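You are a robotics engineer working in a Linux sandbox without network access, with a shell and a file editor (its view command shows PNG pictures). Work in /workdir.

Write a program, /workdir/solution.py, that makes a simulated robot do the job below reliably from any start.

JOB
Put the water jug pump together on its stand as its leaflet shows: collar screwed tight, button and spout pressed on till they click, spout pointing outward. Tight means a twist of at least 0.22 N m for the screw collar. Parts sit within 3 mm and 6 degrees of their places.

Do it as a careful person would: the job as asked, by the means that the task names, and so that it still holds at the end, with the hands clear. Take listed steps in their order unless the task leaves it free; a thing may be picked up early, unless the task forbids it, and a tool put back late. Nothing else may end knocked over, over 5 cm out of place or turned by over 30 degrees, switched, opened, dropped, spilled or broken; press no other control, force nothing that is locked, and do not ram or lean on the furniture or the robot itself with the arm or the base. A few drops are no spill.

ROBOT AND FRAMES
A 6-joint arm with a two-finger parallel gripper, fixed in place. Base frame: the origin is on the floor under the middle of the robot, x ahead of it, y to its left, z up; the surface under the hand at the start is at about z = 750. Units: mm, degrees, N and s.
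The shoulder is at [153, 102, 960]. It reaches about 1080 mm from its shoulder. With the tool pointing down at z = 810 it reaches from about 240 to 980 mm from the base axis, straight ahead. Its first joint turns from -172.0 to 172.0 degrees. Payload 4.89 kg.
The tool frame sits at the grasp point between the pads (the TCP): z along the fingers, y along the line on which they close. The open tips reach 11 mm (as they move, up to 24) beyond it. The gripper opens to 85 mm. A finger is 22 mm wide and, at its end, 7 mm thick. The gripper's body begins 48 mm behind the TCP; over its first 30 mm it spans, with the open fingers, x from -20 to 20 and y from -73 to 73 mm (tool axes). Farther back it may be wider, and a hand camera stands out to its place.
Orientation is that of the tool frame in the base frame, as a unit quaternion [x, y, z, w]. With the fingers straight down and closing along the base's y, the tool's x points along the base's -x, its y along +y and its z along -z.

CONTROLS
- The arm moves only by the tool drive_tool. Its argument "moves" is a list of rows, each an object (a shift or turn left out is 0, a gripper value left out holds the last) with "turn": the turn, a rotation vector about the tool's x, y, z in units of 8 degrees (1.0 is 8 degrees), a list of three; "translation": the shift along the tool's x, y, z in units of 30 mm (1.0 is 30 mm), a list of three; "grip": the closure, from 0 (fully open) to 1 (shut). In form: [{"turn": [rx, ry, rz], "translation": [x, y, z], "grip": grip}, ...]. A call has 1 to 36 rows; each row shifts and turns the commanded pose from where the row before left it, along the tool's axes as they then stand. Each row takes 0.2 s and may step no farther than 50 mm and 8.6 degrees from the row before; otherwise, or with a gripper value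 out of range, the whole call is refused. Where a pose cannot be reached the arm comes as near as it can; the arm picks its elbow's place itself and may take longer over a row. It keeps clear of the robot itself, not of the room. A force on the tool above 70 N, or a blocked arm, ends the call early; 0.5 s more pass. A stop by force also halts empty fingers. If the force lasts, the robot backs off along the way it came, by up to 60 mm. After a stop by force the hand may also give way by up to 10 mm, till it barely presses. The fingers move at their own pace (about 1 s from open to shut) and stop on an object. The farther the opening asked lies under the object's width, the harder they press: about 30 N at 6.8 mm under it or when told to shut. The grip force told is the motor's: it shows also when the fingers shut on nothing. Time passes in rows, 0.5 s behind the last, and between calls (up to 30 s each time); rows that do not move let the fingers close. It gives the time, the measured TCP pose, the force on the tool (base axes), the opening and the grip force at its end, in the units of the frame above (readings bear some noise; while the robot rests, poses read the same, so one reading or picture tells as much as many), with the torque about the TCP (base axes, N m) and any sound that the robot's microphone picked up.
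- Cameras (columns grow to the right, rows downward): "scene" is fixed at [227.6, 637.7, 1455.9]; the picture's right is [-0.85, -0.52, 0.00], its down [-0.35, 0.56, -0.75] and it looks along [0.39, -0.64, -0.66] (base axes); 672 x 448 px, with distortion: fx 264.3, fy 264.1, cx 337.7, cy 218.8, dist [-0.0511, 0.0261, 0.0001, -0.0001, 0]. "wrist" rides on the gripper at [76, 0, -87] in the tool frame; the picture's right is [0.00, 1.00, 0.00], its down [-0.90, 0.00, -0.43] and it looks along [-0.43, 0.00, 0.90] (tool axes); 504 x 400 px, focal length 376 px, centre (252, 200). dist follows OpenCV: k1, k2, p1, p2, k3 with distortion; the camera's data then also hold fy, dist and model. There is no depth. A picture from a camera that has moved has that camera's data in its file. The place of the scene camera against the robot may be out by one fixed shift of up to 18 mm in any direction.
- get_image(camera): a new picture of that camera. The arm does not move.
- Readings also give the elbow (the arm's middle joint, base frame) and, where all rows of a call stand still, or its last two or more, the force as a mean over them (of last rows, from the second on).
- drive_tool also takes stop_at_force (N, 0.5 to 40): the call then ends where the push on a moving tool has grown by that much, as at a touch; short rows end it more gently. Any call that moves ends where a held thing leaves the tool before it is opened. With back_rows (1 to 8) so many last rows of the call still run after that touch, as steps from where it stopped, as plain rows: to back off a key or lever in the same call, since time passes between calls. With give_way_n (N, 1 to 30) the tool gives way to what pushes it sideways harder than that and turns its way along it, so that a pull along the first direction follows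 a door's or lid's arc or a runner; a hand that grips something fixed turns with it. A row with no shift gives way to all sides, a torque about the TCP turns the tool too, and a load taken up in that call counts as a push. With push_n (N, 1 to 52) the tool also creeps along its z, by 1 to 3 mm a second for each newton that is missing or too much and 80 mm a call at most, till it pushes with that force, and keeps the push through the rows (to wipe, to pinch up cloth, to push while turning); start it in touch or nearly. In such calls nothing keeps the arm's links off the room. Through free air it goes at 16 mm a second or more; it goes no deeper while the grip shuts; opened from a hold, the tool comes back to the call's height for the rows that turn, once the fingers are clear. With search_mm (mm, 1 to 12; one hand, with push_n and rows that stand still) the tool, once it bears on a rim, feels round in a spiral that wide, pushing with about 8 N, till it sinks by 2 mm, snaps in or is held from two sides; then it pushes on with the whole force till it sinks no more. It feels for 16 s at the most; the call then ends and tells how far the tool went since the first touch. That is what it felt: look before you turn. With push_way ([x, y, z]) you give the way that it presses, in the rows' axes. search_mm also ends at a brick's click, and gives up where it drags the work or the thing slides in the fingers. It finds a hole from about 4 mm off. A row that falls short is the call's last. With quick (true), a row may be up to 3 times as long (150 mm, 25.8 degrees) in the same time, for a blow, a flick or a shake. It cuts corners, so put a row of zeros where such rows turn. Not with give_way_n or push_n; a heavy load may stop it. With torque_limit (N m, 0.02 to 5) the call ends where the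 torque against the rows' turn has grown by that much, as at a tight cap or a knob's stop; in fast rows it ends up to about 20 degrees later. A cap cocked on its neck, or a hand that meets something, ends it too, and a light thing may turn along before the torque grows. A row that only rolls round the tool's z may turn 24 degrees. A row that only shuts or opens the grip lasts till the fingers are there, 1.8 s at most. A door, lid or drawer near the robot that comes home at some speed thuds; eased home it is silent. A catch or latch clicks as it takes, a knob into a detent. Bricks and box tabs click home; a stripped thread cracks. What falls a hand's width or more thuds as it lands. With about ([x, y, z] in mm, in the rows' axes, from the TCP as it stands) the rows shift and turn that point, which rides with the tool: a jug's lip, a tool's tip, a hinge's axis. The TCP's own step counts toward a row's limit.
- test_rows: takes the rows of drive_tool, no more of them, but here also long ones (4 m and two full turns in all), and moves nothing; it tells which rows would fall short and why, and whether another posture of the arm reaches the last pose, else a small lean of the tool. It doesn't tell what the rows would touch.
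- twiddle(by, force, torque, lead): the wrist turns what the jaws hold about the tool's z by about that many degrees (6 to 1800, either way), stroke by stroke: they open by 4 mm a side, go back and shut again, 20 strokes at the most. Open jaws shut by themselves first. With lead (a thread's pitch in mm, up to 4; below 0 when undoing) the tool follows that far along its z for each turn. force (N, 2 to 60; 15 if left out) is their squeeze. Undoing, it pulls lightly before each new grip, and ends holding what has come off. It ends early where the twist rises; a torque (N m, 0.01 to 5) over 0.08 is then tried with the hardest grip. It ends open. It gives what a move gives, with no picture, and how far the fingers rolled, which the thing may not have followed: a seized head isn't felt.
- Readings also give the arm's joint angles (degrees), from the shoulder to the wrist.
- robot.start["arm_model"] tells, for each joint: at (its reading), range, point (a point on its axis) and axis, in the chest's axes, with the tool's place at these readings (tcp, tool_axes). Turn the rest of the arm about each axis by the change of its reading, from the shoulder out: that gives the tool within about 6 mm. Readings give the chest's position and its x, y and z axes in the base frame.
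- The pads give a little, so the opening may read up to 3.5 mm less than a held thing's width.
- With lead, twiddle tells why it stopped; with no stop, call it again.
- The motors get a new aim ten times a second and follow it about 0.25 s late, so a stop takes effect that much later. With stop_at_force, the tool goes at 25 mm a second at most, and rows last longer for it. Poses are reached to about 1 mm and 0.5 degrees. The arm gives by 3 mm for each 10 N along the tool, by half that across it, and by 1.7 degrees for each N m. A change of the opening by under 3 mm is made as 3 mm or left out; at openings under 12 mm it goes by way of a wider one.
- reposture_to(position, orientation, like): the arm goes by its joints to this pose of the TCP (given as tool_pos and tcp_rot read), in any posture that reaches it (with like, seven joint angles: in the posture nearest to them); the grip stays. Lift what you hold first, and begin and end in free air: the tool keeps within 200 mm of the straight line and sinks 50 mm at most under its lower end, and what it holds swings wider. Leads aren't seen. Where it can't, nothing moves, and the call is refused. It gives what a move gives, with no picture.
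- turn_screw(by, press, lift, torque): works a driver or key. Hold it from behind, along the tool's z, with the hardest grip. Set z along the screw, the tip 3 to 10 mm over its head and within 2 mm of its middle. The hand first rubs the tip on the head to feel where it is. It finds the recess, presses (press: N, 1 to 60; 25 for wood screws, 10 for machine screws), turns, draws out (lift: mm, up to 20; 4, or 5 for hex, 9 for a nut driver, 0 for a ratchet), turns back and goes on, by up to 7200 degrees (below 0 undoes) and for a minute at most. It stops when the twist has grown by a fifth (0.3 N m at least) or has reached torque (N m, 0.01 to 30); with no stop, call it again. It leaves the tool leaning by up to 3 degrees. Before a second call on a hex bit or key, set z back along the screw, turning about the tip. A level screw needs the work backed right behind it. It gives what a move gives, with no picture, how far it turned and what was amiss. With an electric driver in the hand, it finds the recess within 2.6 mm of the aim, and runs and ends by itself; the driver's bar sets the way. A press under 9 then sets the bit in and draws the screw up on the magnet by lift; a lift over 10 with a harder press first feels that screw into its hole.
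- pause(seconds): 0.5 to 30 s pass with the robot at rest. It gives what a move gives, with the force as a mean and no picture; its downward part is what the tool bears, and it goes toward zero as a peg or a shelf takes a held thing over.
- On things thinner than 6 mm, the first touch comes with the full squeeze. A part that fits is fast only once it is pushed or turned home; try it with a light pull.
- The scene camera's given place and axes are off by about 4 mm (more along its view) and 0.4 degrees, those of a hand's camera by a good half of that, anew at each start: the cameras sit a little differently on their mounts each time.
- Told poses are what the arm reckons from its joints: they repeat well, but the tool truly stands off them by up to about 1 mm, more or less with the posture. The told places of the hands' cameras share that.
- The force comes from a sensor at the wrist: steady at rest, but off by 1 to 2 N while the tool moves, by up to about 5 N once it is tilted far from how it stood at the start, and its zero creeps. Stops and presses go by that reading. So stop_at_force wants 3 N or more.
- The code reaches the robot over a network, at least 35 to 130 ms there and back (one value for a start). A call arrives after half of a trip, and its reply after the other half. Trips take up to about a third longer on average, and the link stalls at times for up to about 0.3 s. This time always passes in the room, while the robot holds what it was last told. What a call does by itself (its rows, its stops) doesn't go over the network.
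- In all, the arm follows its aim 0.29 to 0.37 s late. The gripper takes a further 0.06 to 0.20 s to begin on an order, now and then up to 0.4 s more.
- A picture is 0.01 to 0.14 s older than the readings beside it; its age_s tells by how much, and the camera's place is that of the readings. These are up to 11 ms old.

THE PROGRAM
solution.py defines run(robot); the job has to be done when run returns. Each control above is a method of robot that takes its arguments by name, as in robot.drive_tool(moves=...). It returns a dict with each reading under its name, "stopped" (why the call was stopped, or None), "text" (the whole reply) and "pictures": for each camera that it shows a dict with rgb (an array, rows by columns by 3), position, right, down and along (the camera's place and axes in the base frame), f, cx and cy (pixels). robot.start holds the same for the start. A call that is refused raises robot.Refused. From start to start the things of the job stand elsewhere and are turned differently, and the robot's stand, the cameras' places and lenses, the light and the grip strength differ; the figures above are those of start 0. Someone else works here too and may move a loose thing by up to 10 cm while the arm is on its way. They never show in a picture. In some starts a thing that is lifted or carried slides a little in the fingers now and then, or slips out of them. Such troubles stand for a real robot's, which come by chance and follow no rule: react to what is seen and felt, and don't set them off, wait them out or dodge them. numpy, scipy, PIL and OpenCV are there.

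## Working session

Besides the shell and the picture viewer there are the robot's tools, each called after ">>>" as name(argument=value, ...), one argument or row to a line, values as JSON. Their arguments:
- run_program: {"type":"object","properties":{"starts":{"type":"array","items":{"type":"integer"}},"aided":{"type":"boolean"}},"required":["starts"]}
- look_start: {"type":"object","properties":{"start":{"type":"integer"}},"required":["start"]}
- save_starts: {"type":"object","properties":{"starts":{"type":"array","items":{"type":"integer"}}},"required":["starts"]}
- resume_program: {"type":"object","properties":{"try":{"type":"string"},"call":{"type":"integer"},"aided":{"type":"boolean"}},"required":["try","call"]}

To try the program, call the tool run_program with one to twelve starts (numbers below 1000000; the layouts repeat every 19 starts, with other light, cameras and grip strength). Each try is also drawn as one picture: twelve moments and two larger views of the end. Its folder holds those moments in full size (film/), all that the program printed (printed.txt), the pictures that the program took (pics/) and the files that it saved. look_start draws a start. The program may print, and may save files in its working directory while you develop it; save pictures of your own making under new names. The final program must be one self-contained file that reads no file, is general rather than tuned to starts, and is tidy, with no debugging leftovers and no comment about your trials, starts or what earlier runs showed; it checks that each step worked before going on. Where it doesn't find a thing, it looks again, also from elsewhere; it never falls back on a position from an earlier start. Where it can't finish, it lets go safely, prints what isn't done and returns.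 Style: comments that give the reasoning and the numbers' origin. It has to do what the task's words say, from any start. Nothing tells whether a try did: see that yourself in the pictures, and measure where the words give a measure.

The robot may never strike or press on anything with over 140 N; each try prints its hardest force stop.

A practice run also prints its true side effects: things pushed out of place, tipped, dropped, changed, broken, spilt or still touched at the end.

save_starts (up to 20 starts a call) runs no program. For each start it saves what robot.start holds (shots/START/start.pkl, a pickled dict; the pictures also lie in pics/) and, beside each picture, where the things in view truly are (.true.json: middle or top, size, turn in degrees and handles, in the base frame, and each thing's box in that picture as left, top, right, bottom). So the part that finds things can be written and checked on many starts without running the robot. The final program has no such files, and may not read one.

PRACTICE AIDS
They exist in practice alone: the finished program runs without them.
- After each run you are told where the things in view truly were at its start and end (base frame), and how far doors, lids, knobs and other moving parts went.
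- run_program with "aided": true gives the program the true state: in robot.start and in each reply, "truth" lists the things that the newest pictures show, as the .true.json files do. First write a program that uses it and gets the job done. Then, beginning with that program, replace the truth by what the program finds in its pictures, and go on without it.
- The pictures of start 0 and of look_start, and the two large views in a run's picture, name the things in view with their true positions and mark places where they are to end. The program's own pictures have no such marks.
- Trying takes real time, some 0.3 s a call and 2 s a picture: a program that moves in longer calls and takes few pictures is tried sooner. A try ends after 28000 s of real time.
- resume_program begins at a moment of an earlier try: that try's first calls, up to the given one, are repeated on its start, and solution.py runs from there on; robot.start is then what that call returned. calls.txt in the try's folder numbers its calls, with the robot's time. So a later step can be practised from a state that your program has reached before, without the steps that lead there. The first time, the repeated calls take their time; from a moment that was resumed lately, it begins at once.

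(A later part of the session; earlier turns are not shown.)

```bash
cd /workdir && wc -l src/*.py && cat dev/build.sh && cat src/a_geom.py src/b_shape.py src/c_parts.py
```

```text
   80 src/a_geom.py
  151 src/b_shape.py
  107 src/c_parts.py
   67 src/d_hand.py
  285 src/e_vision.py
  224 src/f_bench.py
  241 src/g_plan.py
   67 src/h_arm.py
  546 src/i_job.py
 1768 total
#!/bin/bash
cd /workdir
if [ "$1" = final ]; then cat src/[a-z]_*.py > solution.py; else cat src/[a-z]_*.py dev/trace.py > solution.py; fi
python3 -m py_compile solution.py && wc -l solution.py
import re
from contextlib import suppress
from functools import cached_property, lru_cache
from itertools import product, takewhile

import cv2
import numpy as np
from scipy.spatial import cKDTree
from scipy.spatial.transform import Rotation

# ---------------------------------------------------------------------------
# Poses are 4 x 4 matrices; lengths in mm, angles in degrees.
# ---------------------------------------------------------------------------
EX, EY, EZ = np.eye(3)
TABLE = 750.0  # height of the work surface, as the task gives it


def pose(at=(0, 0, 0), turn=None):
    m = np.eye(4)
    m[:3, 3] = at
    if turn is not None:
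        m[:3, :3] = turn
    return m


def spin(vector):
    return cv2.Rodrigues(np.radians(np.asarray(vector, float)))[0]


def turn_of(matrix):
    return Rotation.from_matrix(matrix[:3, :3]).as_rotvec(degrees=True)


def inv(m):
    return pose(-m[:3, :3].T @ m[:3, 3], m[:3, :3].T)


def apply(m, points):
    return np.asarray(points, float) @ m[:3, :3].T + m[:3, 3]


def norm(v):
    return np.linalg.norm(v, axis=-1)


def unit(v):
    return v / np.maximum(norm(v), 1e-9)[..., None]


def wrap(angle):
    return (angle + 180.0) % 360.0 - 180.0


def heading(v):
    return float(np.degrees(np.arctan2(v[1], v[0])))


def angle_between(a, b):
    return float(np.degrees(np.arctan2(norm(np.cross(a, b)), a @ b)))


def swing(a, b):
    """The shortest turn that takes direction a to direction b."""
    return spin(unit(np.cross(a, b)) * angle_between(a, b))


def tilt_of(m):
    return angle_between(m[:3, 2], EZ)


def upright(at, yaw=0.0):
    return pose(at, spin(EZ * yaw))


def raised(m, by):
    return pose(EZ * by) @ m


def grid(xs, ys, zs=(0,)):
    return np.stack(np.meshgrid(xs, ys, zs, indexing="ij"), -1).reshape(-1, 3).astype(float)

# ---------------------------------------------------------------------------
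# Shapes: what a thing's outline looks like from any side.
# ---------------------------------------------------------------------------
class Shape:
    """A rigid thing made of turned pieces, prisms and pipes."""
    SPACING = 2.5  # between outline points, about 5 px in a close view

    def __init__(self, rough=0.0):
        self.rough = rough               # how far flutes and ribs stand out of the shape
        self.creases = np.zeros((0, 6))  # sharp edges: point, tangent
        self.hoops = np.zeros((0, 8))    # round walls: middle, axis, radius, slope
        self.skin = np.zeros((0, 3))     # points all over the surface
        self.solids = []
        self.thin = False
        self.round = True                # the same all round its z axis

    @cached_property
    def bounds(self):
        return np.array([self.skin.min(0) - 1.5, self.skin.max(0) + 1.5])

    @cached_property
    def middle(self):
        return self.bounds.mean(0)

    @cached_property
    def radius(self):
        return norm(self.skin - self.middle).max()

    def _along(self, a, b):
        count = max(1, round(norm(b - a) / self.SPACING))
        return a + ((np.arange(count) + 0.5) / count)[:, None] * (b - a)

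    def _circle(self, radius):
        count = max(8, round(2 * np.pi * radius / self.SPACING))
        a = np.arange(count) * 2 * np.pi / count
        return np.c_[np.cos(a), np.sin(a), 0 * a]

    @staticmethod
    def _section(polygon):
        """A test for points in a polygon that is shrunk by 0.5 mm, so that an edge does not hide itself."""
        low = polygon.min(0) - 2
        mask = np.zeros(((polygon.max(0) + 2 - low) * 4).astype(int)[::-1], np.uint8)
        cv2.fillPoly(mask, [np.round((polygon - low) * 4).astype(np.int32)], 1)
        mask = cv2.erode(mask, np.ones((5, 5), np.uint8)) > 0
        return lambda a, b: mask[np.clip((b - low[1]) * 4 + 0.5, 0, mask.shape[0] - 1).astype(int),
                                 np.clip((a - low[0]) * 4 + 0.5, 0, mask.shape[1] - 1).astype(int)]

    def lathe(self, profile, rims, at=(0, 0, 0)):
        """A turned piece. profile: (r, z) corners, anticlockwise; rims: those that show as edges."""
        profile, at = np.array(profile, float), np.array(at, float)
        for r, z in rims:
            u = self._circle(r)
            self.creases = np.r_[self.creases, np.c_[at + r * u + z * EZ, np.cross(EZ, u)]]
        for a, b in zip(profile, np.roll(profile, -1, 0)):
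            for r, z in self._along(a, b):
                self.skin = np.r_[self.skin, at + r * self._circle(r) + z * EZ]
                if r > 0 and b[1] - a[1] > 0.5 * norm(b - a) and norm(b - a) > 1.9:
                    self.hoops = np.r_[self.hoops, [[*(at + z * EZ), *EZ, r, (b[0] - a[0]) / (b[1] - a[1])]]]
        within = self._section(np.where(profile == 0, [-2, 0], profile))
        self.solids.append(lambda p: within(np.hypot(p[..., 0] - at[0], p[..., 1] - at[1]), p[..., 2] - at[2]))
        return self

    def lines(self, *corners):
        """Sharp edges from corner to corner."""
        for a, b in zip(np.array(corners[:-1], float), np.array(corners[1:], float)):
            points = self._along(a, b)
            self.creases = np.r_[self.creases, np.c_[points, 0 * points + unit(b - a)]]
        return self

    def prism(self, section, x0, x1):
        """A bar along x with the given (y, z) section."""
        section = np.c_[np.zeros(len(section)), section]
        for a, b in zip(section, np.roll(section, -1, 0)):
            self.lines(b + x0 * EX, a + x0 * EX, a + x1 * EX, b + x1 * EX)
            face = self._along(a, b)[:, None] + self._along(x0 * EX, x1 * EX)
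            self.skin = np.r_[self.skin, face.reshape(-1, 3)]
        within = self._section(section[:, 1:])
        self.solids.append(lambda p: within(p[..., 1], p[..., 2]) & (p[..., 0] > x0 + 0.5) & (p[..., 0] < x1 - 0.5))
        self.round = False
        return self

    def pipe(self, path, radius):
        """A round pipe along a line of points."""
        path = np.array(path, float)
        middles = []
        for a, b in zip(path[:-1], path[1:]):
            axis = unit(b - a)
            for middle in self._along(a, b):
                middles.append(middle)
                self.hoops = np.r_[self.hoops, [[*middle, *axis, radius, 0]]]
                self.skin = np.r_[self.skin, middle + radius * self._circle(radius) @ swing(EZ, axis).T]
        tree = cKDTree(middles[1:-1])
        self.solids.append(lambda p: tree.query(p, distance_upper_bound=radius)[0] < radius - 0.5)
        self.round = False
        return self

    def wire(self, path):
        """A wire: so thin that it shows as one line and hides nothing."""
        self.creases = np.c_[path, unit(np.gradient(path, axis=0))]
        self.skin, self.thin = path, True
        return self

    def holds(self, points):
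        """Which points (shape's frame) lie in the material."""
        return np.any([solid(points) for solid in self.solids] + [np.zeros(points.shape[:-1], bool)], 0)

    def hides(self, points, eye):
        """Which points this shape hides from the eye (all in the shape's frame)."""
        low, high = self.bounds
        ray = unit(eye - points)
        near, far = np.sort([(low - points) / (ray + 1e-9), (high - points) / (ray + 1e-9)], 0)
        near, far = np.maximum(near.max(1), 1.2), np.minimum(far.min(1), norm(eye - points))
        hidden, some = np.zeros(len(points), bool), far > near
        stride = max(1.2, self.radius / 40)
        if some.any():
            steps = np.minimum(near[some, None] + np.arange(0, (far - near).max(), stride), far[some, None])
            hidden[some] = self.holds(points[some, None] + steps[..., None] * ray[some, None]).any(1)
        return hidden

    def outline(self, eye):
        """Points and tangents of all edges that the eye (shape's frame) sees."""
        middle, axis, radius, slope = self.hoops[:, :3], self.hoops[:, 3:6], self.hoops[:, 6], self.hoops[:, 7]
        height = ((eye - middle) * axis).sum(1)
        across = eye - middle - height[:, None] * axis
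        cosine = (radius + slope * height) / np.maximum(norm(across), 1e-6)  # where a ray grazes the wall
        grazed, edges = np.abs(cosine) < 0.95, [self.creases]
        for side in (1, -1):
            sine = side * np.sqrt(np.maximum(1 - cosine ** 2, 0))
            out = cosine[:, None] * unit(across) + sine[:, None] * np.cross(axis, unit(across))
            edges.append(np.c_[middle + radius[:, None] * out, unit(axis + slope[:, None] * out)][grazed])
        edges = np.concatenate(edges)
        edges = edges[~self.hides(edges[:, :3], eye)]
        return edges[:, :3], edges[:, 3:]


    def sketch(self, eye):
        """A coarse outline for searching: some 70 points, kept in store for sight lines 12 degrees apart."""
        sight = eye - self.middle
        turn = spin(EZ * (heading(sight) if self.round else 0))
        points, tangents = self._sketch(tuple(np.round(5 * unit(sight @ turn))))
        return points @ turn.T, tangents @ turn.T

    @lru_cache(maxsize=None)
    def _sketch(self, sight):
        points, tangents = self.outline(self.middle + (300 + self.radius) * unit(np.array(sight)))
        some, apart = [], np.full(len(points), np.inf)
        while len(some) < min(len(points), 70):  # spread evenly, so that a small feature counts
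            some.append(apart.argmax())
            apart = np.minimum(apart, norm(points - points[some[-1]]))
        return points[some], tangents[some]

# ---------------------------------------------------------------------------
# The things of the job. Sizes were measured in close pictures, to about 0.2 mm.
# Each part's z runs up its axis from its foot; x points to the pump's outlet.
# ---------------------------------------------------------------------------
def bar(half_width, z0, z1):
    return [(-half_width, z0), (half_width, z0), (half_width, z1), (-half_width, z1)]


def coil():
    """Nine right-hand turns, of which the first and the last lie nearly flat."""
    turns = np.arange(0, 9, 1 / 32)
    z = np.interp(turns, [0, 1, 8, 9], [0.7, 1.9, 63.1, 64.3])
    return np.c_[13.5 * np.cos(2 * np.pi * turns), 13.5 * np.sin(2 * np.pi * turns), z]


PRONG = [(19.1, 24), (19.1, 80), (10.8, 80), (7.85, 75.4), (7.85, 58)]
FOLDS = 13.1 + 8.1 * np.arange(5)


def printed(*corners):
    """A closed outline on the leaflet's face, from points (across, up the face)."""
    return np.array([(x, -97 + 0.483 * s, 5 + 0.875 * s) for x, s in corners + corners[:1]])


# The leaflet is an A3 tent card, x to its right, y to its back. It bears three dark pictures of the stand.
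PRINTS = [printed((-172, 243), (-106, 226), (-130, 190), (-197, 207)), printed((29, 60), (94, 46), (72, 12), (9, 27)),
          printed((107, 77), (186, 77), (186, 15), (107, 15))]
LEAFLET = (Shape().prism([(-97, 0), (96, 0), (46.5, 265), (-97, 5)], -210, 210)
           .lines(*PRINTS[0]).lines(*PRINTS[1]).lines(*PRINTS[2]))
BOARD = Shape().prism(bar(100, 0, 8), -100, 100)
# The two boards carry a holder each: its place on the board, and its shape.
HOLDERS = [(at, Shape().lathe([(6.5, 8), (13.8, 8), (13.8, top), (6.5, top)], [(13.8, top), (6.5, top), (13.8, 8)]))
           for at, top in (((-54, 49, 0), 40), ((-2, 54, 0), 28))]
STAND = (Shape()
         .lathe([(20.5, 24), (27.7, 24), (27.7, 62.4), (26, 65.2), (21.2, 65.2), (20.5, 62)],
                [(26, 65.2), (21.2, 65.2), (27.7, 62.4), (27.7, 24)])
         .prism(PRONG + [(-y, z) for y, z in PRONG[::-1]], 36.3, 48.5)
         .prism(bar(75, 0, 23.2), -79.8, 110.2))
BUNG = Shape().lathe([(8.8, 0), (18.3, 0), (19.8, 7.9), (26.8, 7.9), (26.8, 16), (8.8, 16)],
                     [(26.8, 16), (8.8, 16), (26.8, 7.9), (18.3, 0), (8.8, 0)])
BODY = (Shape()
        .lathe([(28.7, 0), (32.2, 0), (32.2, 29.4), (30.3, 34.9), (24.7, 34.9), (24.7, 45), (25.2, 46), (25.2, 57),
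                (22.8, 57), (22.8, 34), (8, 34), (6.5, 32), (6.5, 28), (28.7, 28)],
               [(25.2, 57), (22.8, 57), (32.2, 0), (28.7, 0), (30.3, 34.9), (24.7, 34.9), (6.5, 32)])
        .lathe([(0, 17.7), (9.4, 17.7), (9.4, 40.8), (6.6, 40.8), (6.6, 22), (0, 22)],
               [(9.4, 40.8), (6.6, 40.8), (9.4, 17.7)], at=(64.8, 0, 0))
        .prism(bar(6.7, 18.4, 25.8), 32, 56))
RISER = Shape().lathe([(0, 0), (5.2, 0), (6, 3), (6, 45.6), (11.1, 45.6), (11.1, 48.6), (6, 48.6), (6, 66), (5, 68), (0, 68)],
                      [(3.6, 68), (11.1, 48.6), (11.1, 45.6), (5.2, 0)])
RING = Shape().lathe([(6.35, 0), (11.1, 0), (11.1, 14), (6.35, 14)], [(11.1, 14), (6.35, 14), (11.1, 0), (6.35, 0)])
SPRING = Shape().wire(coil())
BELLOWS = Shape().lathe([(18.9, 0), (19.3, 0), (21.3, 2), (21.3, 6), (24.6, 6), (24.6, 9), (17.6, 9)]
                        + [corner for z in FOLDS for corner in ((20.6, z), (17.6, z + 4))]
                        + [(17.6, 51), (18.9, 51), (18.9, 53.8), (4.9, 53.8), (4.9, 62.5), (4, 64), (0, 64),
                           (0, 49), (15.5, 49), (15.5, 3)],
                        [(19.1, 0), (24.6, 6), (24.6, 9), (18.9, 51), (18.9, 53.8), (3.8, 64)] + [(20.6, z) for z in FOLDS])
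COLLAR = Shape(rough=0.6).lathe([(26.8, 0), (28.95, 0), (28.95, 20), (21.1, 20), (21.1, 18), (26.8, 18)],
                                [(28.95, 20), (21.1, 20), (28.95, 0), (26.8, 0)])
BUTTON = Shape().lathe([(0, 0), (24.6, 0), (24.6, 14.8), (23, 16.3), (12, 18.3), (0, 19)], [(24.6, 0), (24.5, 14.8), (5.2, 0)])
SPOUT = (Shape()
         .lathe([(0, 0), (3.3, 0), (4.8, 2.3), (4.8, 12), (9, 12), (9, 32.1), (0, 32.1)], [(9, 12), (9, 32.1), (3.3, 0)])
         .pipe([(x, 0, z) for x, z in ((0, 32.1), (0, 60.4), (1, 66.1), (4, 71), (8.5, 74.6), (14, 76.3), (50, 81),
                                       (55.3, 80.7), (60.1, 78.7), (64, 75.1), (66.4, 70.5), (70.7, 57.4))], 5.1))


class Part:
    """One loose part.
    seat: where its foot ends up, in the stand's frame.
    hosts: the parts that guide it there, first to last.
    pinches: heights on its axis, or points, to grip it at, best first.
    drop: from how high it finds its own way to the seat.
    proud: how far above the seat it rests until it is screwed or pressed home.
    straddle: the opening at which the finger tips bear on its top.
    tip: the lean from which it falls back onto its foot; 0.7 of the angle at which it would balance.
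    beds: for a part that is not round, the directions in it that can point down when it lies at rest.
    lean: how far the hand may lean as it brings the part; a leaning hand is about 1 mm less exact.
    doubt: how far its height may be misjudged; a coil looks much the same half a pitch higher and half a turn round."""

    def __init__(self, name, shape, colour, seat, hosts, pinches, drop, tip, proud=0, straddle=0, beds=(),
                 reversible=False, lean=63, doubt=0):
        self.name, self.shape, self.colour, self.seat, self.hosts = name, shape, colour, pose(seat), hosts
        self.pinches = [pinch * EZ if np.isscalar(pinch) else pinch for pinch in pinches]
        self.drop, self.tip, self.proud = drop, tip, proud
        self.straddle, self.reversible, self.lean, self.doubt = straddle, reversible, lean, doubt
        self.beds = [unit(np.array(bed, float)) for bed in beds or ((0, 0, -1), (1, 0, 0))]
        # Orientations to try in a search, some 22 degrees apart: a fit finds its way from half of that.
        if shape.round:
            self.rests = [spin(EZ * yaw) @ spin(EY * tilt) for tilt in np.arange(0, 91 if reversible else 181, 22.5)
                          for yaw in np.linspace(0, 360, max(1, round(16 * np.sin(np.radians(tilt)))), endpoint=False)]
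        else:
            self.rests = [spin(EZ * yaw) @ swing(bed, -EZ) for bed in self.beds for yaw in range(0, 360, 12)]


GREY, YELLOW, BLUE, RED = (128, 128, 128), (165, 133, 45), (48, 80, 122), (138, 60, 54)
bung = Part("neck bung", BUNG, YELLOW, (0, 0, 57), (), (9, 12), 6.5, 55, straddle=30)
body = Part("pump body", BODY, BLUE, (0, 0, 43), (), (41, 47, 15), 8, 30, straddle=42,
            beds=((0, 0, -1), (0.36, 0.93, 0), (0.36, -0.93, 0), (0.01, 0, 1)))
riser = Part("riser tube", RISER, GREY, (0, 0, 32), (body,), (55, 59, 63, 31, 16), 32, 0)
ring = Part("valve ring", RING, RED, (0, 0, 81), (riser,), (11, 8), 17.5, 35, straddle=15, reversible=True)
spring = Part("pump spring", SPRING, GREY, (0, 0, 78), (ring,), (33, 42, 51), 12, 10, reversible=True, doubt=4.5)
bellows = Part("pump bellows", BELLOWS, GREY, (0, 0, 94), (spring, body), (24, 34, 44), 6, 15)
collar = Part("screw collar", COLLAR, BLUE, (0, 0, 87), (bellows, body), (8, 12), 3, 50, proud=8, straddle=46, lean=25)
button = Part("press button", BUTTON, RED, (0, 0, 148), (bellows,), (7, 10), 3, 52, proud=1.5, lean=25)
spout = Part("pump spout", SPOUT, GREY, (64.8, 0, 72.5), (body,), (37.2, 46, 53, 24, (32, 0, 78.6)), 6, 0, proud=1.5,
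             beds=((0, 0, -1), (0, 1, 0), (0, -1, 0)))
PARTS = [bung, body, riser, ring, spring, bellows, collar, button, spout]  # the leaflet's steps 2 to 10
```

```bash
cd /workdir && cat src/d_hand.py src/e_vision.py
```

```text
# ---------------------------------------------------------------------------
# The robot's own shape and reach.
# ---------------------------------------------------------------------------
DOWN = np.diag([-1.0, 1.0, -1.0])  # fingers down, camera towards the robot
FULL_GAP = 85.3
SHOULDER = np.array([60.0, 0.0, 960.0])  # where the first two joint axes cross (arm_model)
UPPER_ARM, FOREARM, SIDE_STEP, WRIST, HAND = 425.0, 392.0, 133.9, 100.0, 242.0  # link lengths (arm_model)


def tip_reach(gap):
    """How far the tips reach beyond the TCP: they swing on 55 mm links, 24 mm out when shut, 11 when open."""
    return 24.2 - 55 + np.sqrt(55 ** 2 - (gap / 2 - 7) ** 2)


def hand_boxes(gap):
    """The hand as boxes in the tool frame: low corners, high corners, and the room each wants round it.
    The sizes are the data sheet's and those seen in pictures. The two pads come first, the camera last."""
    tip, y = tip_reach(gap), gap / 2
    finger = [(11, y, y + 7.5, tip - 38, tip, 0.5),
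              (8, y + 7, y + 16, tip - 20, tip - 8, 0.5),
              (9, y + 7, y + 23, tip - 38, tip - 20, 1),
              (19, max(7, y - 1), y + 32, tip - 52, tip - 38, 1),
              (20, max(7, y / 2 + 3), min(y + 44, 73), -50, tip - 52, 1)]
    boxes = [(-x, min(s * y0, s * y1), z0, x, max(s * y0, s * y1), z1, room)
             for x, y0, y1, z0, z1, room in finger for s in (1, -1)]
    boxes += [(-20, -73, -90, 20, 73, -48, 1),
              (-39, -45, -195, 39, 45, -78, 3),
              (-62, -18, -140, -39, 18, -80, 3),
              (39, -26, -135, 110, 26, -70, 4)]
    boxes = np.array(boxes, float)
    return boxes[:, :3], boxes[:, 3:6], boxes[:, 6]


def posture(tcp, lenient=False):
    """For a tool pose: the angles of turret, pitch, side tilt and roll, and points along the wrist and
    forearm. Unless lenient, None where the arm, elbow up, does not get there with some travel to spare."""
    along = tcp[:3, 2]
    wrist = tcp[:3, 3] - HAND * along - SHOULDER
    turret = heading(wrist) - np.degrees(np.arcsin(SIDE_STEP / max(norm(wrist[:2]), SIDE_STEP)))
    out = np.array([np.cos(np.radians(turret)), np.sin(np.radians(turret)), 0])
    side = np.array([-out[1], out[0], 0])
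    link = unit(np.cross(along, side))
    end = wrist - WRIST * link - SIDE_STEP * side
    span = norm(end)
    reach = (span ** 2 + UPPER_ARM ** 2 - FOREARM ** 2) / (2 * span)
    elbow = (reach * end + np.sqrt(max(UPPER_ARM ** 2 - reach ** 2, 0)) * np.cross(end, side)) / span
    roll = heading((-link @ tcp[:3, 0], link @ tcp[:3, 1]))
    tilt = np.degrees(np.arcsin(along @ side))
    # Tilted by over 45 degrees towards the forearm, the camera meets it; the robot's mast stands behind it on the right.
    if not lenient and not (230 < span < UPPER_ARM + FOREARM - 8 and abs(roll) < 168 and -44 < tilt < 68
                            and norm(wrist[:2]) > 200 and end @ out > 60 and elbow @ out > (-80 if turret > 15 else -230)):
        return None
    points = [wrist + 30 * along, wrist - 20 * along, wrist - WRIST * link + 10 * side,
              end + 60 * side, end, 0.75 * end + 0.25 * elbow, 0.5 * (end + elbow)]
    return np.array([turret, heading((link @ out, link[2])), tilt, roll]), SHOULDER + np.array(points)


def attitude(turret, pitch, tilt, roll):
    """The tool's orientation from the angles of posture()."""
    return spin(EZ * turret) @ spin(-EY * pitch) @ spin(EX * tilt) @ DOWN @ spin(EZ * roll)


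def outward(point):
    """The heading from the robot's turret to a point."""
    return heading(point - SHOULDER)


# ---------------------------------------------------------------------------
# Seeing: shapes are fitted to the edges in pictures of the hand camera.
# ---------------------------------------------------------------------------
def camera_of(picture):
    axes = np.array([picture[k] for k in ("right", "down", "along")]).T
    return pose(picture["position"], Rotation.from_matrix(axes).as_matrix())


def likeness(pixels, colour):
    """How well each pixel has this hue; 13 degrees in colour space cover gloss and shade."""
    cosine = np.minimum(unit(pixels + 4) @ unit(np.array(colour, np.float32)), 1)
    return np.exp(-(np.degrees(np.arccos(cosine)) / 13) ** 4)


class View:
    """One picture with its camera, its colour slopes and the pixels that the fingers leave clear."""

    def __init__(self, picture, gap, told_mount, mount):
        self.rgb, self.f, self.gap = picture["rgb"], picture["f"], gap
        self.centre = np.array([picture["cx"], picture["cy"]]) - 0.5  # pixel middles lie at whole numbers
        self.tool = camera_of(picture) @ inv(told_mount)
        self.mount_at(mount)
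        self.image = cv2.GaussianBlur(self.rgb.astype(np.float32), (0, 0), 0.7)
        # The grey fingers are in every picture and tell its cast, which shows a third stronger on so dark a thing.
        self.image /= (1 + np.median(self.image[2:-2, 2:-2][self.clear[2:-2, 2:-2] == 0], 0)) ** 0.75
        self.image *= 128 / np.percentile(self.image, 60)
        self.slope = [cv2.Sobel(self.image, -1, 1 - k, k, scale=1 / 8) for k in (0, 1)]
        # The median slope is that of the grain; an edge counts half when it is 3 times as steep.
        self.faint = max(3 * float(np.median(norm(self.slope[0]))), 2.5)

    def mount_at(self, mount):
        """Takes the camera to sit at this pose in the tool frame."""
        self.camera = self.tool @ mount
        self.clear = np.zeros(self.rgb.shape[:2], np.uint8)
        self.clear[2:-2, 2:-2] = 1
        for low, high, _ in list(zip(*hand_boxes(self.gap)))[:10]:
            self.paint(self.clear, apply(inv(mount), grid(*zip(low - 0.7, high + 0.7))))
        self.responses = {}

    def paint(self, mask, points):
        """Zeroes the convex patch that these points (camera's frame) cover."""
        uv = np.clip(self.pixels(points[points[:, 2] > 5]), -3000, 3000)
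        if len(uv) > 2:
            cv2.fillConvexPoly(mask, cv2.convexHull(np.round(uv).astype(np.int32)), 0)

    def pixels(self, points):
        """Pixels of points given in the camera's frame."""
        return self.centre + self.f * points[..., :2] / np.maximum(points[..., 2:], 1.0)

    def cells(self, uv):
        """Rows and columns; what lies outside the picture goes to its border, which is never clear."""
        return (np.clip(uv[..., 1] + 0.5, 0, self.clear.shape[0] - 1).astype(int),
                np.clip(uv[..., 0] + 0.5, 0, self.clear.shape[1] - 1).astype(int))

    def shows(self, uv):
        return self.clear[self.cells(uv)] > 0

    def hidden(self, points, others):
        """Which points (base frame) lie behind one of the other things."""
        hidden = np.zeros(len(points), bool)
        for other, where in others:
            hidden[~hidden] = other.hides(apply(inv(where), points[~hidden]), apply(inv(where), self.camera[:3, 3]))
        return hidden

    def edges(self, shape, place, others=()):
        """The visible outline of a shape at a place in the camera's frame: points, pixels, normals."""
        points, tangents = shape.outline(inv(place)[:3, 3])
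        points, tangents = apply(place, points), tangents @ place[:3, :3].T
        uv = self.pixels(points)
        run = self.pixels(points + 0.1 * tangents) - uv
        keep = self.shows(uv) & (norm(run) > 0.03 * self.f / points[:, 2])  # not seen end on
        keep[keep] = ~self.hidden(apply(self.camera, points[keep]), others)
        return points[keep], uv[keep], unit(run[keep])[:, ::-1] * [1, -1]

    def across(self, uv, normals, offsets, thin):
        """How much of an edge (thin: of a bright line) lies at each offset along each normal."""
        nx, ny = normals[:, 0, None, None], normals[:, 1, None, None]

        def slopes(shifts):
            at = (uv[:, None, None] + shifts[:, None, None] * normals[:, None, None]
                  + np.array([-1.5, 0, 1.5])[:, None] * (normals[:, ::-1] * [-1, 1])[:, None, None])
            at = at.astype(np.float32).reshape(len(uv), -1, 2)
            return np.array([cv2.remap(s, at, None, cv2.INTER_LINEAR).reshape(len(uv), -1, 3, 3).mean(2)
                             for s in self.slope])
        gx, gy = (slopes(offsets - 1) - slopes(offsets + 1)) / 2 if thin else slopes(offsets)
        strength = (gx * nx + gy * ny).sum(-1) / np.sqrt(3) if thin else norm(gx * nx + gy * ny)
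        return np.maximum(strength - norm(gx * ny - gy * nx), 0)

    def match(self, uv, normals, reach, thin):
        """For each outline pixel the offset to the likeliest edge nearby, and how clear that is (0 to 1)."""
        offsets = np.arange(-reach - 1, reach + 1.01, 0.5)
        g = self.across(uv, normals, offsets, thin)
        before, mid, after = g[:, :-2], g[:, 1:-1], g[:, 2:]
        clarity = mid ** 2 / (mid ** 2 + self.faint ** 2) * ((mid >= before) & (mid > after))
        merit = clarity * mid ** 0.25 * np.exp(-(offsets[1:-1] / reach) ** 2 * 1.5)
        pick = np.arange(len(uv)), merit.argmax(1)
        bend = np.minimum(before[pick] - 2 * mid[pick] + after[pick], -1e-6)
        return offsets[1:-1][pick[1]] + np.clip(0.25 * (before - after)[pick] / bend, -0.3, 0.3), clarity[pick]

    @cached_property
    def grain(self):
        """For each pixel how clear an edge runs through it, and twice the angle of its normal (radians)."""
        gx, gy = self.slope
        stretch, shear = (gx * gx - gy * gy).sum(2), 2 * (gx * gy).sum(2)
        power = np.hypot(stretch, shear)
        return power / (power + self.faint ** 2), np.arctan2(shear, stretch)

    def response(self, slack):
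        """For eight directions, in percent: does an edge within slack pixels run this way rather than any way?"""
        if slack not in self.responses:
            clarity, double = self.grain
            disc = cv2.getStructuringElement(cv2.MORPH_ELLIPSE, (2 * slack + 1,) * 2)
            maps = np.array([cv2.dilate(clarity * np.maximum(np.cos(double - k * np.pi / 4), 0) ** 2, disc)
                             for k in range(8)], np.float32)
            self.responses[slack] = (100 * (maps - 0.7 * maps.mean(0)) * self.clear).astype(np.int8)
        return self.responses[slack]

    def cue(self, colour, free):
        """Where a thing may be: its colour or, for a colourless one, edges that run more than one way."""
        if colour != GREY:
            return cv2.GaussianBlur(likeness(self.image, colour) * free, (0, 0), 10)
        clarity, double = self.grain
        weight = clarity ** 2 * free * cv2.erode(likeness(self.image, GREY), np.ones((5, 5)))
        total, stretch, shear = (cv2.GaussianBlur(weight * m, (0, 0), 12) for m in (1, np.cos(double), np.sin(double)))
        return total - 0.8 * np.hypot(stretch, shear)


def adjust(shape, views, place, spread, reaches=(8, 5, 3, 2, 2), others=()):
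    """Least squares on the edges. place(x, view) is the shape's pose in that view's camera; x starts at 0
    with the given spread. Returns x, the share of the outline that lies on edges, and its count of points."""
    spread = np.array(spread, float)
    x = np.zeros(len(spread))
    for reach in reaches:
        rows, misses, clarity, rough = [], [], [], []
        for view in views:
            now = place(x, view)
            points, uv, normals = view.edges(shape, now, others)
            if len(uv) < 8:
                continue
            own = apply(inv(now), points)
            rows.append(np.array([((view.pixels(apply(place(x + d, view), own)) - uv) * normals).sum(1) / 0.01
                                  for d in 0.01 * np.eye(len(x))]).T)
            rough.append(shape.rough * view.f / points[:, 2])
            miss, clear = view.match(uv, normals, reach + round(rough[-1].mean()), shape.thin)
            misses.append(miss)
            clarity.append(clear)
        if not rows:
            return x, 0.0, 0
        rows, misses, clarity, rough = map(np.concatenate, (rows, misses, clarity, rough))
        step, scatter = np.zeros(len(x)), np.hypot(0.3 * reach, rough)
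        for _ in range(5):
            # Neighbouring points err together, hence the factor 0.25 against the spread.
            weight = 0.25 * clarity / (scatter ** 2 + (misses - rows @ step) ** 2)
            step = np.linalg.solve(rows.T * weight @ rows + np.diag(spread ** -2.0),
                                   rows.T @ (weight * misses) - x / spread ** 2)
        x = x + step
    return x, float(np.mean(clarity * np.exp(-((misses - rows @ step) / np.hypot(1.2, rough)) ** 2))), len(misses)


class Match:
    """A pose, and the share of the outline that lies on edges there. A thing that is there reaches
    0.5 to 0.9, one that is not about 0.15. Of two matches, the one with more outline weighs more."""

    def __init__(self, place=None, share=0.0, count=0):
        self.place, self.share, self.count = place, share, count
        self.merit = (share - 0.15) * count ** 0.3 if count else -1.0


def best(matches):
    return max(matches, key=lambda match: match.merit, default=Match())


FREE = (6, 6, 6, 12, 12, 12)           # spreads of a fit: shifts along, then turns about, the thing's own axes
FLAT = (8, 8, 0.01, 0.01, 0.01, 5)     # a thing that stands flat on the table


def fit(shape, views, start, spread=FREE, **options):
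    """The pose near start in which the shape fits the views best."""
    def nudged(x):
        return start @ pose(shape.middle + x[:3], spin(x[3:])) @ pose(-shape.middle)
    x, share, count = adjust(shape, views, lambda x, view: inv(view.camera) @ nudged(x), spread, **options)
    return Match(nudged(x), share, count)


def scan(shape, views, start, shifts, slack):
    """Tries the shape at start plus each of the shifts (base frame); gives the best score and its pose."""
    total, count = np.zeros(len(shifts)), np.zeros(len(shifts))
    for view in views:
        place = inv(view.camera) @ start
        points, tangents = shape.sketch(inv(place)[:3, 3])
        points = apply(place, points)
        run = view.pixels(points + tangents @ place[:3, :3].T) - view.pixels(points)
        way = np.round(np.arctan2(-run[:, 0], run[:, 1]) * 8 / np.pi).astype(int) % 8
        cells = view.cells(view.pixels(points + (shifts @ view.camera[:3, :3])[:, None]))
        total += view.response(slack)[(way, *cells)].mean(1) / 100
        count += view.clear[cells].mean(1)
    score = total / (count + 0.4)  # a glimpse of a corner must not win
    return score.max(), pose(shifts[score.argmax()]) @ start


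def facing(views, point, radius):
    """The views in which something of a ball round the point can show."""
    def faces(view):
        p = apply(inv(view.camera), point)
        return p[2] > 30 and np.all(np.abs(p[:2]) < view.centre / view.f * p[2] + 0.7 * radius)
    return [view for view in views if faces(view)]


def scans(shape, views, starts, reach, step, ground=None):
    """Scans a square round each start pose; gives scores and poses, the best first.
    With ground, a function of points, each trial pose is set down on what lies under it."""
    square = grid(*[np.arange(-reach, reach + 0.1, step)] * 2)
    finds = []
    for start in starts:
        shifts = square
        if ground:
            skin = apply(start, shape.skin[::3])
            foot = skin[skin[:, 2] < skin[:, 2].min() + 1].mean(0)
            shifts = square + np.outer(ground(foot + square) - foot[2], EZ)
        seen = facing(views, apply(start, shape.middle), shape.radius + reach)
        finds.append(scan(shape, seen, start, shifts, max(1, round(step / 3))))
    return sorted(finds, key=lambda find: -find[0])


def search(shape, views, starts, reach, step, others=(), keep=5):
    """For a large thing that stands flat: fits the most promising finds of a scan and gives them, the best first."""
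    matches = [fit(shape, facing(views, apply(place, shape.middle), shape.radius), place, FLAT,
                   reaches=(step + 4, 8, 5, 3, 2, 2), others=others)
               for _, place in scans(shape, views, starts, reach, step)[:keep]]
    return sorted(matches, key=lambda match: -match.merit)


def tint(shape, views, place, colour, others=()):
    """The share of a shape's picture that has the colour."""
    points, values = apply(place, shape.skin[::1 + len(shape.skin) // 150]), [np.zeros(1)]
    for view in facing(views, apply(place, shape.middle), shape.radius):
        uv = view.pixels(apply(inv(view.camera), points))
        values.append(likeness(view.image[view.cells(uv[view.shows(uv) & ~view.hidden(points, others)])], colour))
    return float(np.concatenate(values).mean())


def clutter(shape, views, place):
    """How much of an edge there is 5 pixels to either side of the outline. Among the turns of the coil any outline
    finds edges, but as many beside it; beside a plain part that is truly there, it is under 0.6 of the share."""
    values = [np.zeros(1)]
    for view in views:
        _, uv, normals = view.edges(shape, inv(view.camera) @ place)
        values += [view.match(uv + side * normals, normals, 1, False)[1] for side in (-5, 5) if len(uv)]
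    return float(np.concatenate(values).mean())


def spots(views, colour, points, others, count):
    """Those of the points where the views agree best that there is something which is not known yet."""
    total, seen = np.zeros(len(points)), np.zeros(len(points))
    for view in views:
        free = view.clear.copy()
        for other, where in others:
            place = inv(view.camera) @ where
            if other in (STAND, BOARD):  # a part may lie on these, so only their edges are struck out
                free[view.cells(view.edges(other, place)[1])] = 0
            else:
                view.paint(free, apply(place, other.skin[::5]))
        free = cv2.erode(free, np.ones((9, 9), np.uint8))
        cells = view.cells(view.pixels(apply(inv(view.camera), points)))
        total += np.sqrt(np.maximum(view.cue(colour, free), 0))[cells] * free[cells]
        seen += free[cells]
    score, found = total / (seen + 0.5), []
    while len(found) < count and score.max() > 0.05:
        found.append(points[score.argmax()])
        score[norm((points - found[-1])[:, :2]) < 36] = 0
    return found


def calibrate(views, stand, mount):
    """Fits the stand and the camera's pose on the hand together, in views that turn round the stand.
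    The camera may be 8 mm off along the fingers, too far for one fit, so it starts from three depths."""
    def fitted(stand, mount):
        def seats(x):
            return stand @ upright(x[:3], x[3]), mount @ pose(x[4:7], spin(x[7:]))
        x, share, _ = adjust(STAND, views, lambda x, view: inv(view.tool @ seats(x)[1]) @ seats(x)[0],
                             (4, 4, 0.3, 3, 3, 3, 3, 0.3, 0.3, 0.3), reaches=(14, 8, 5, 3, 2, 2))
        return (share, *seats(x))
    return max((fitted(stand, raised(mount, depth)) for depth in (-6, 0, 6)), key=lambda result: result[0])
```

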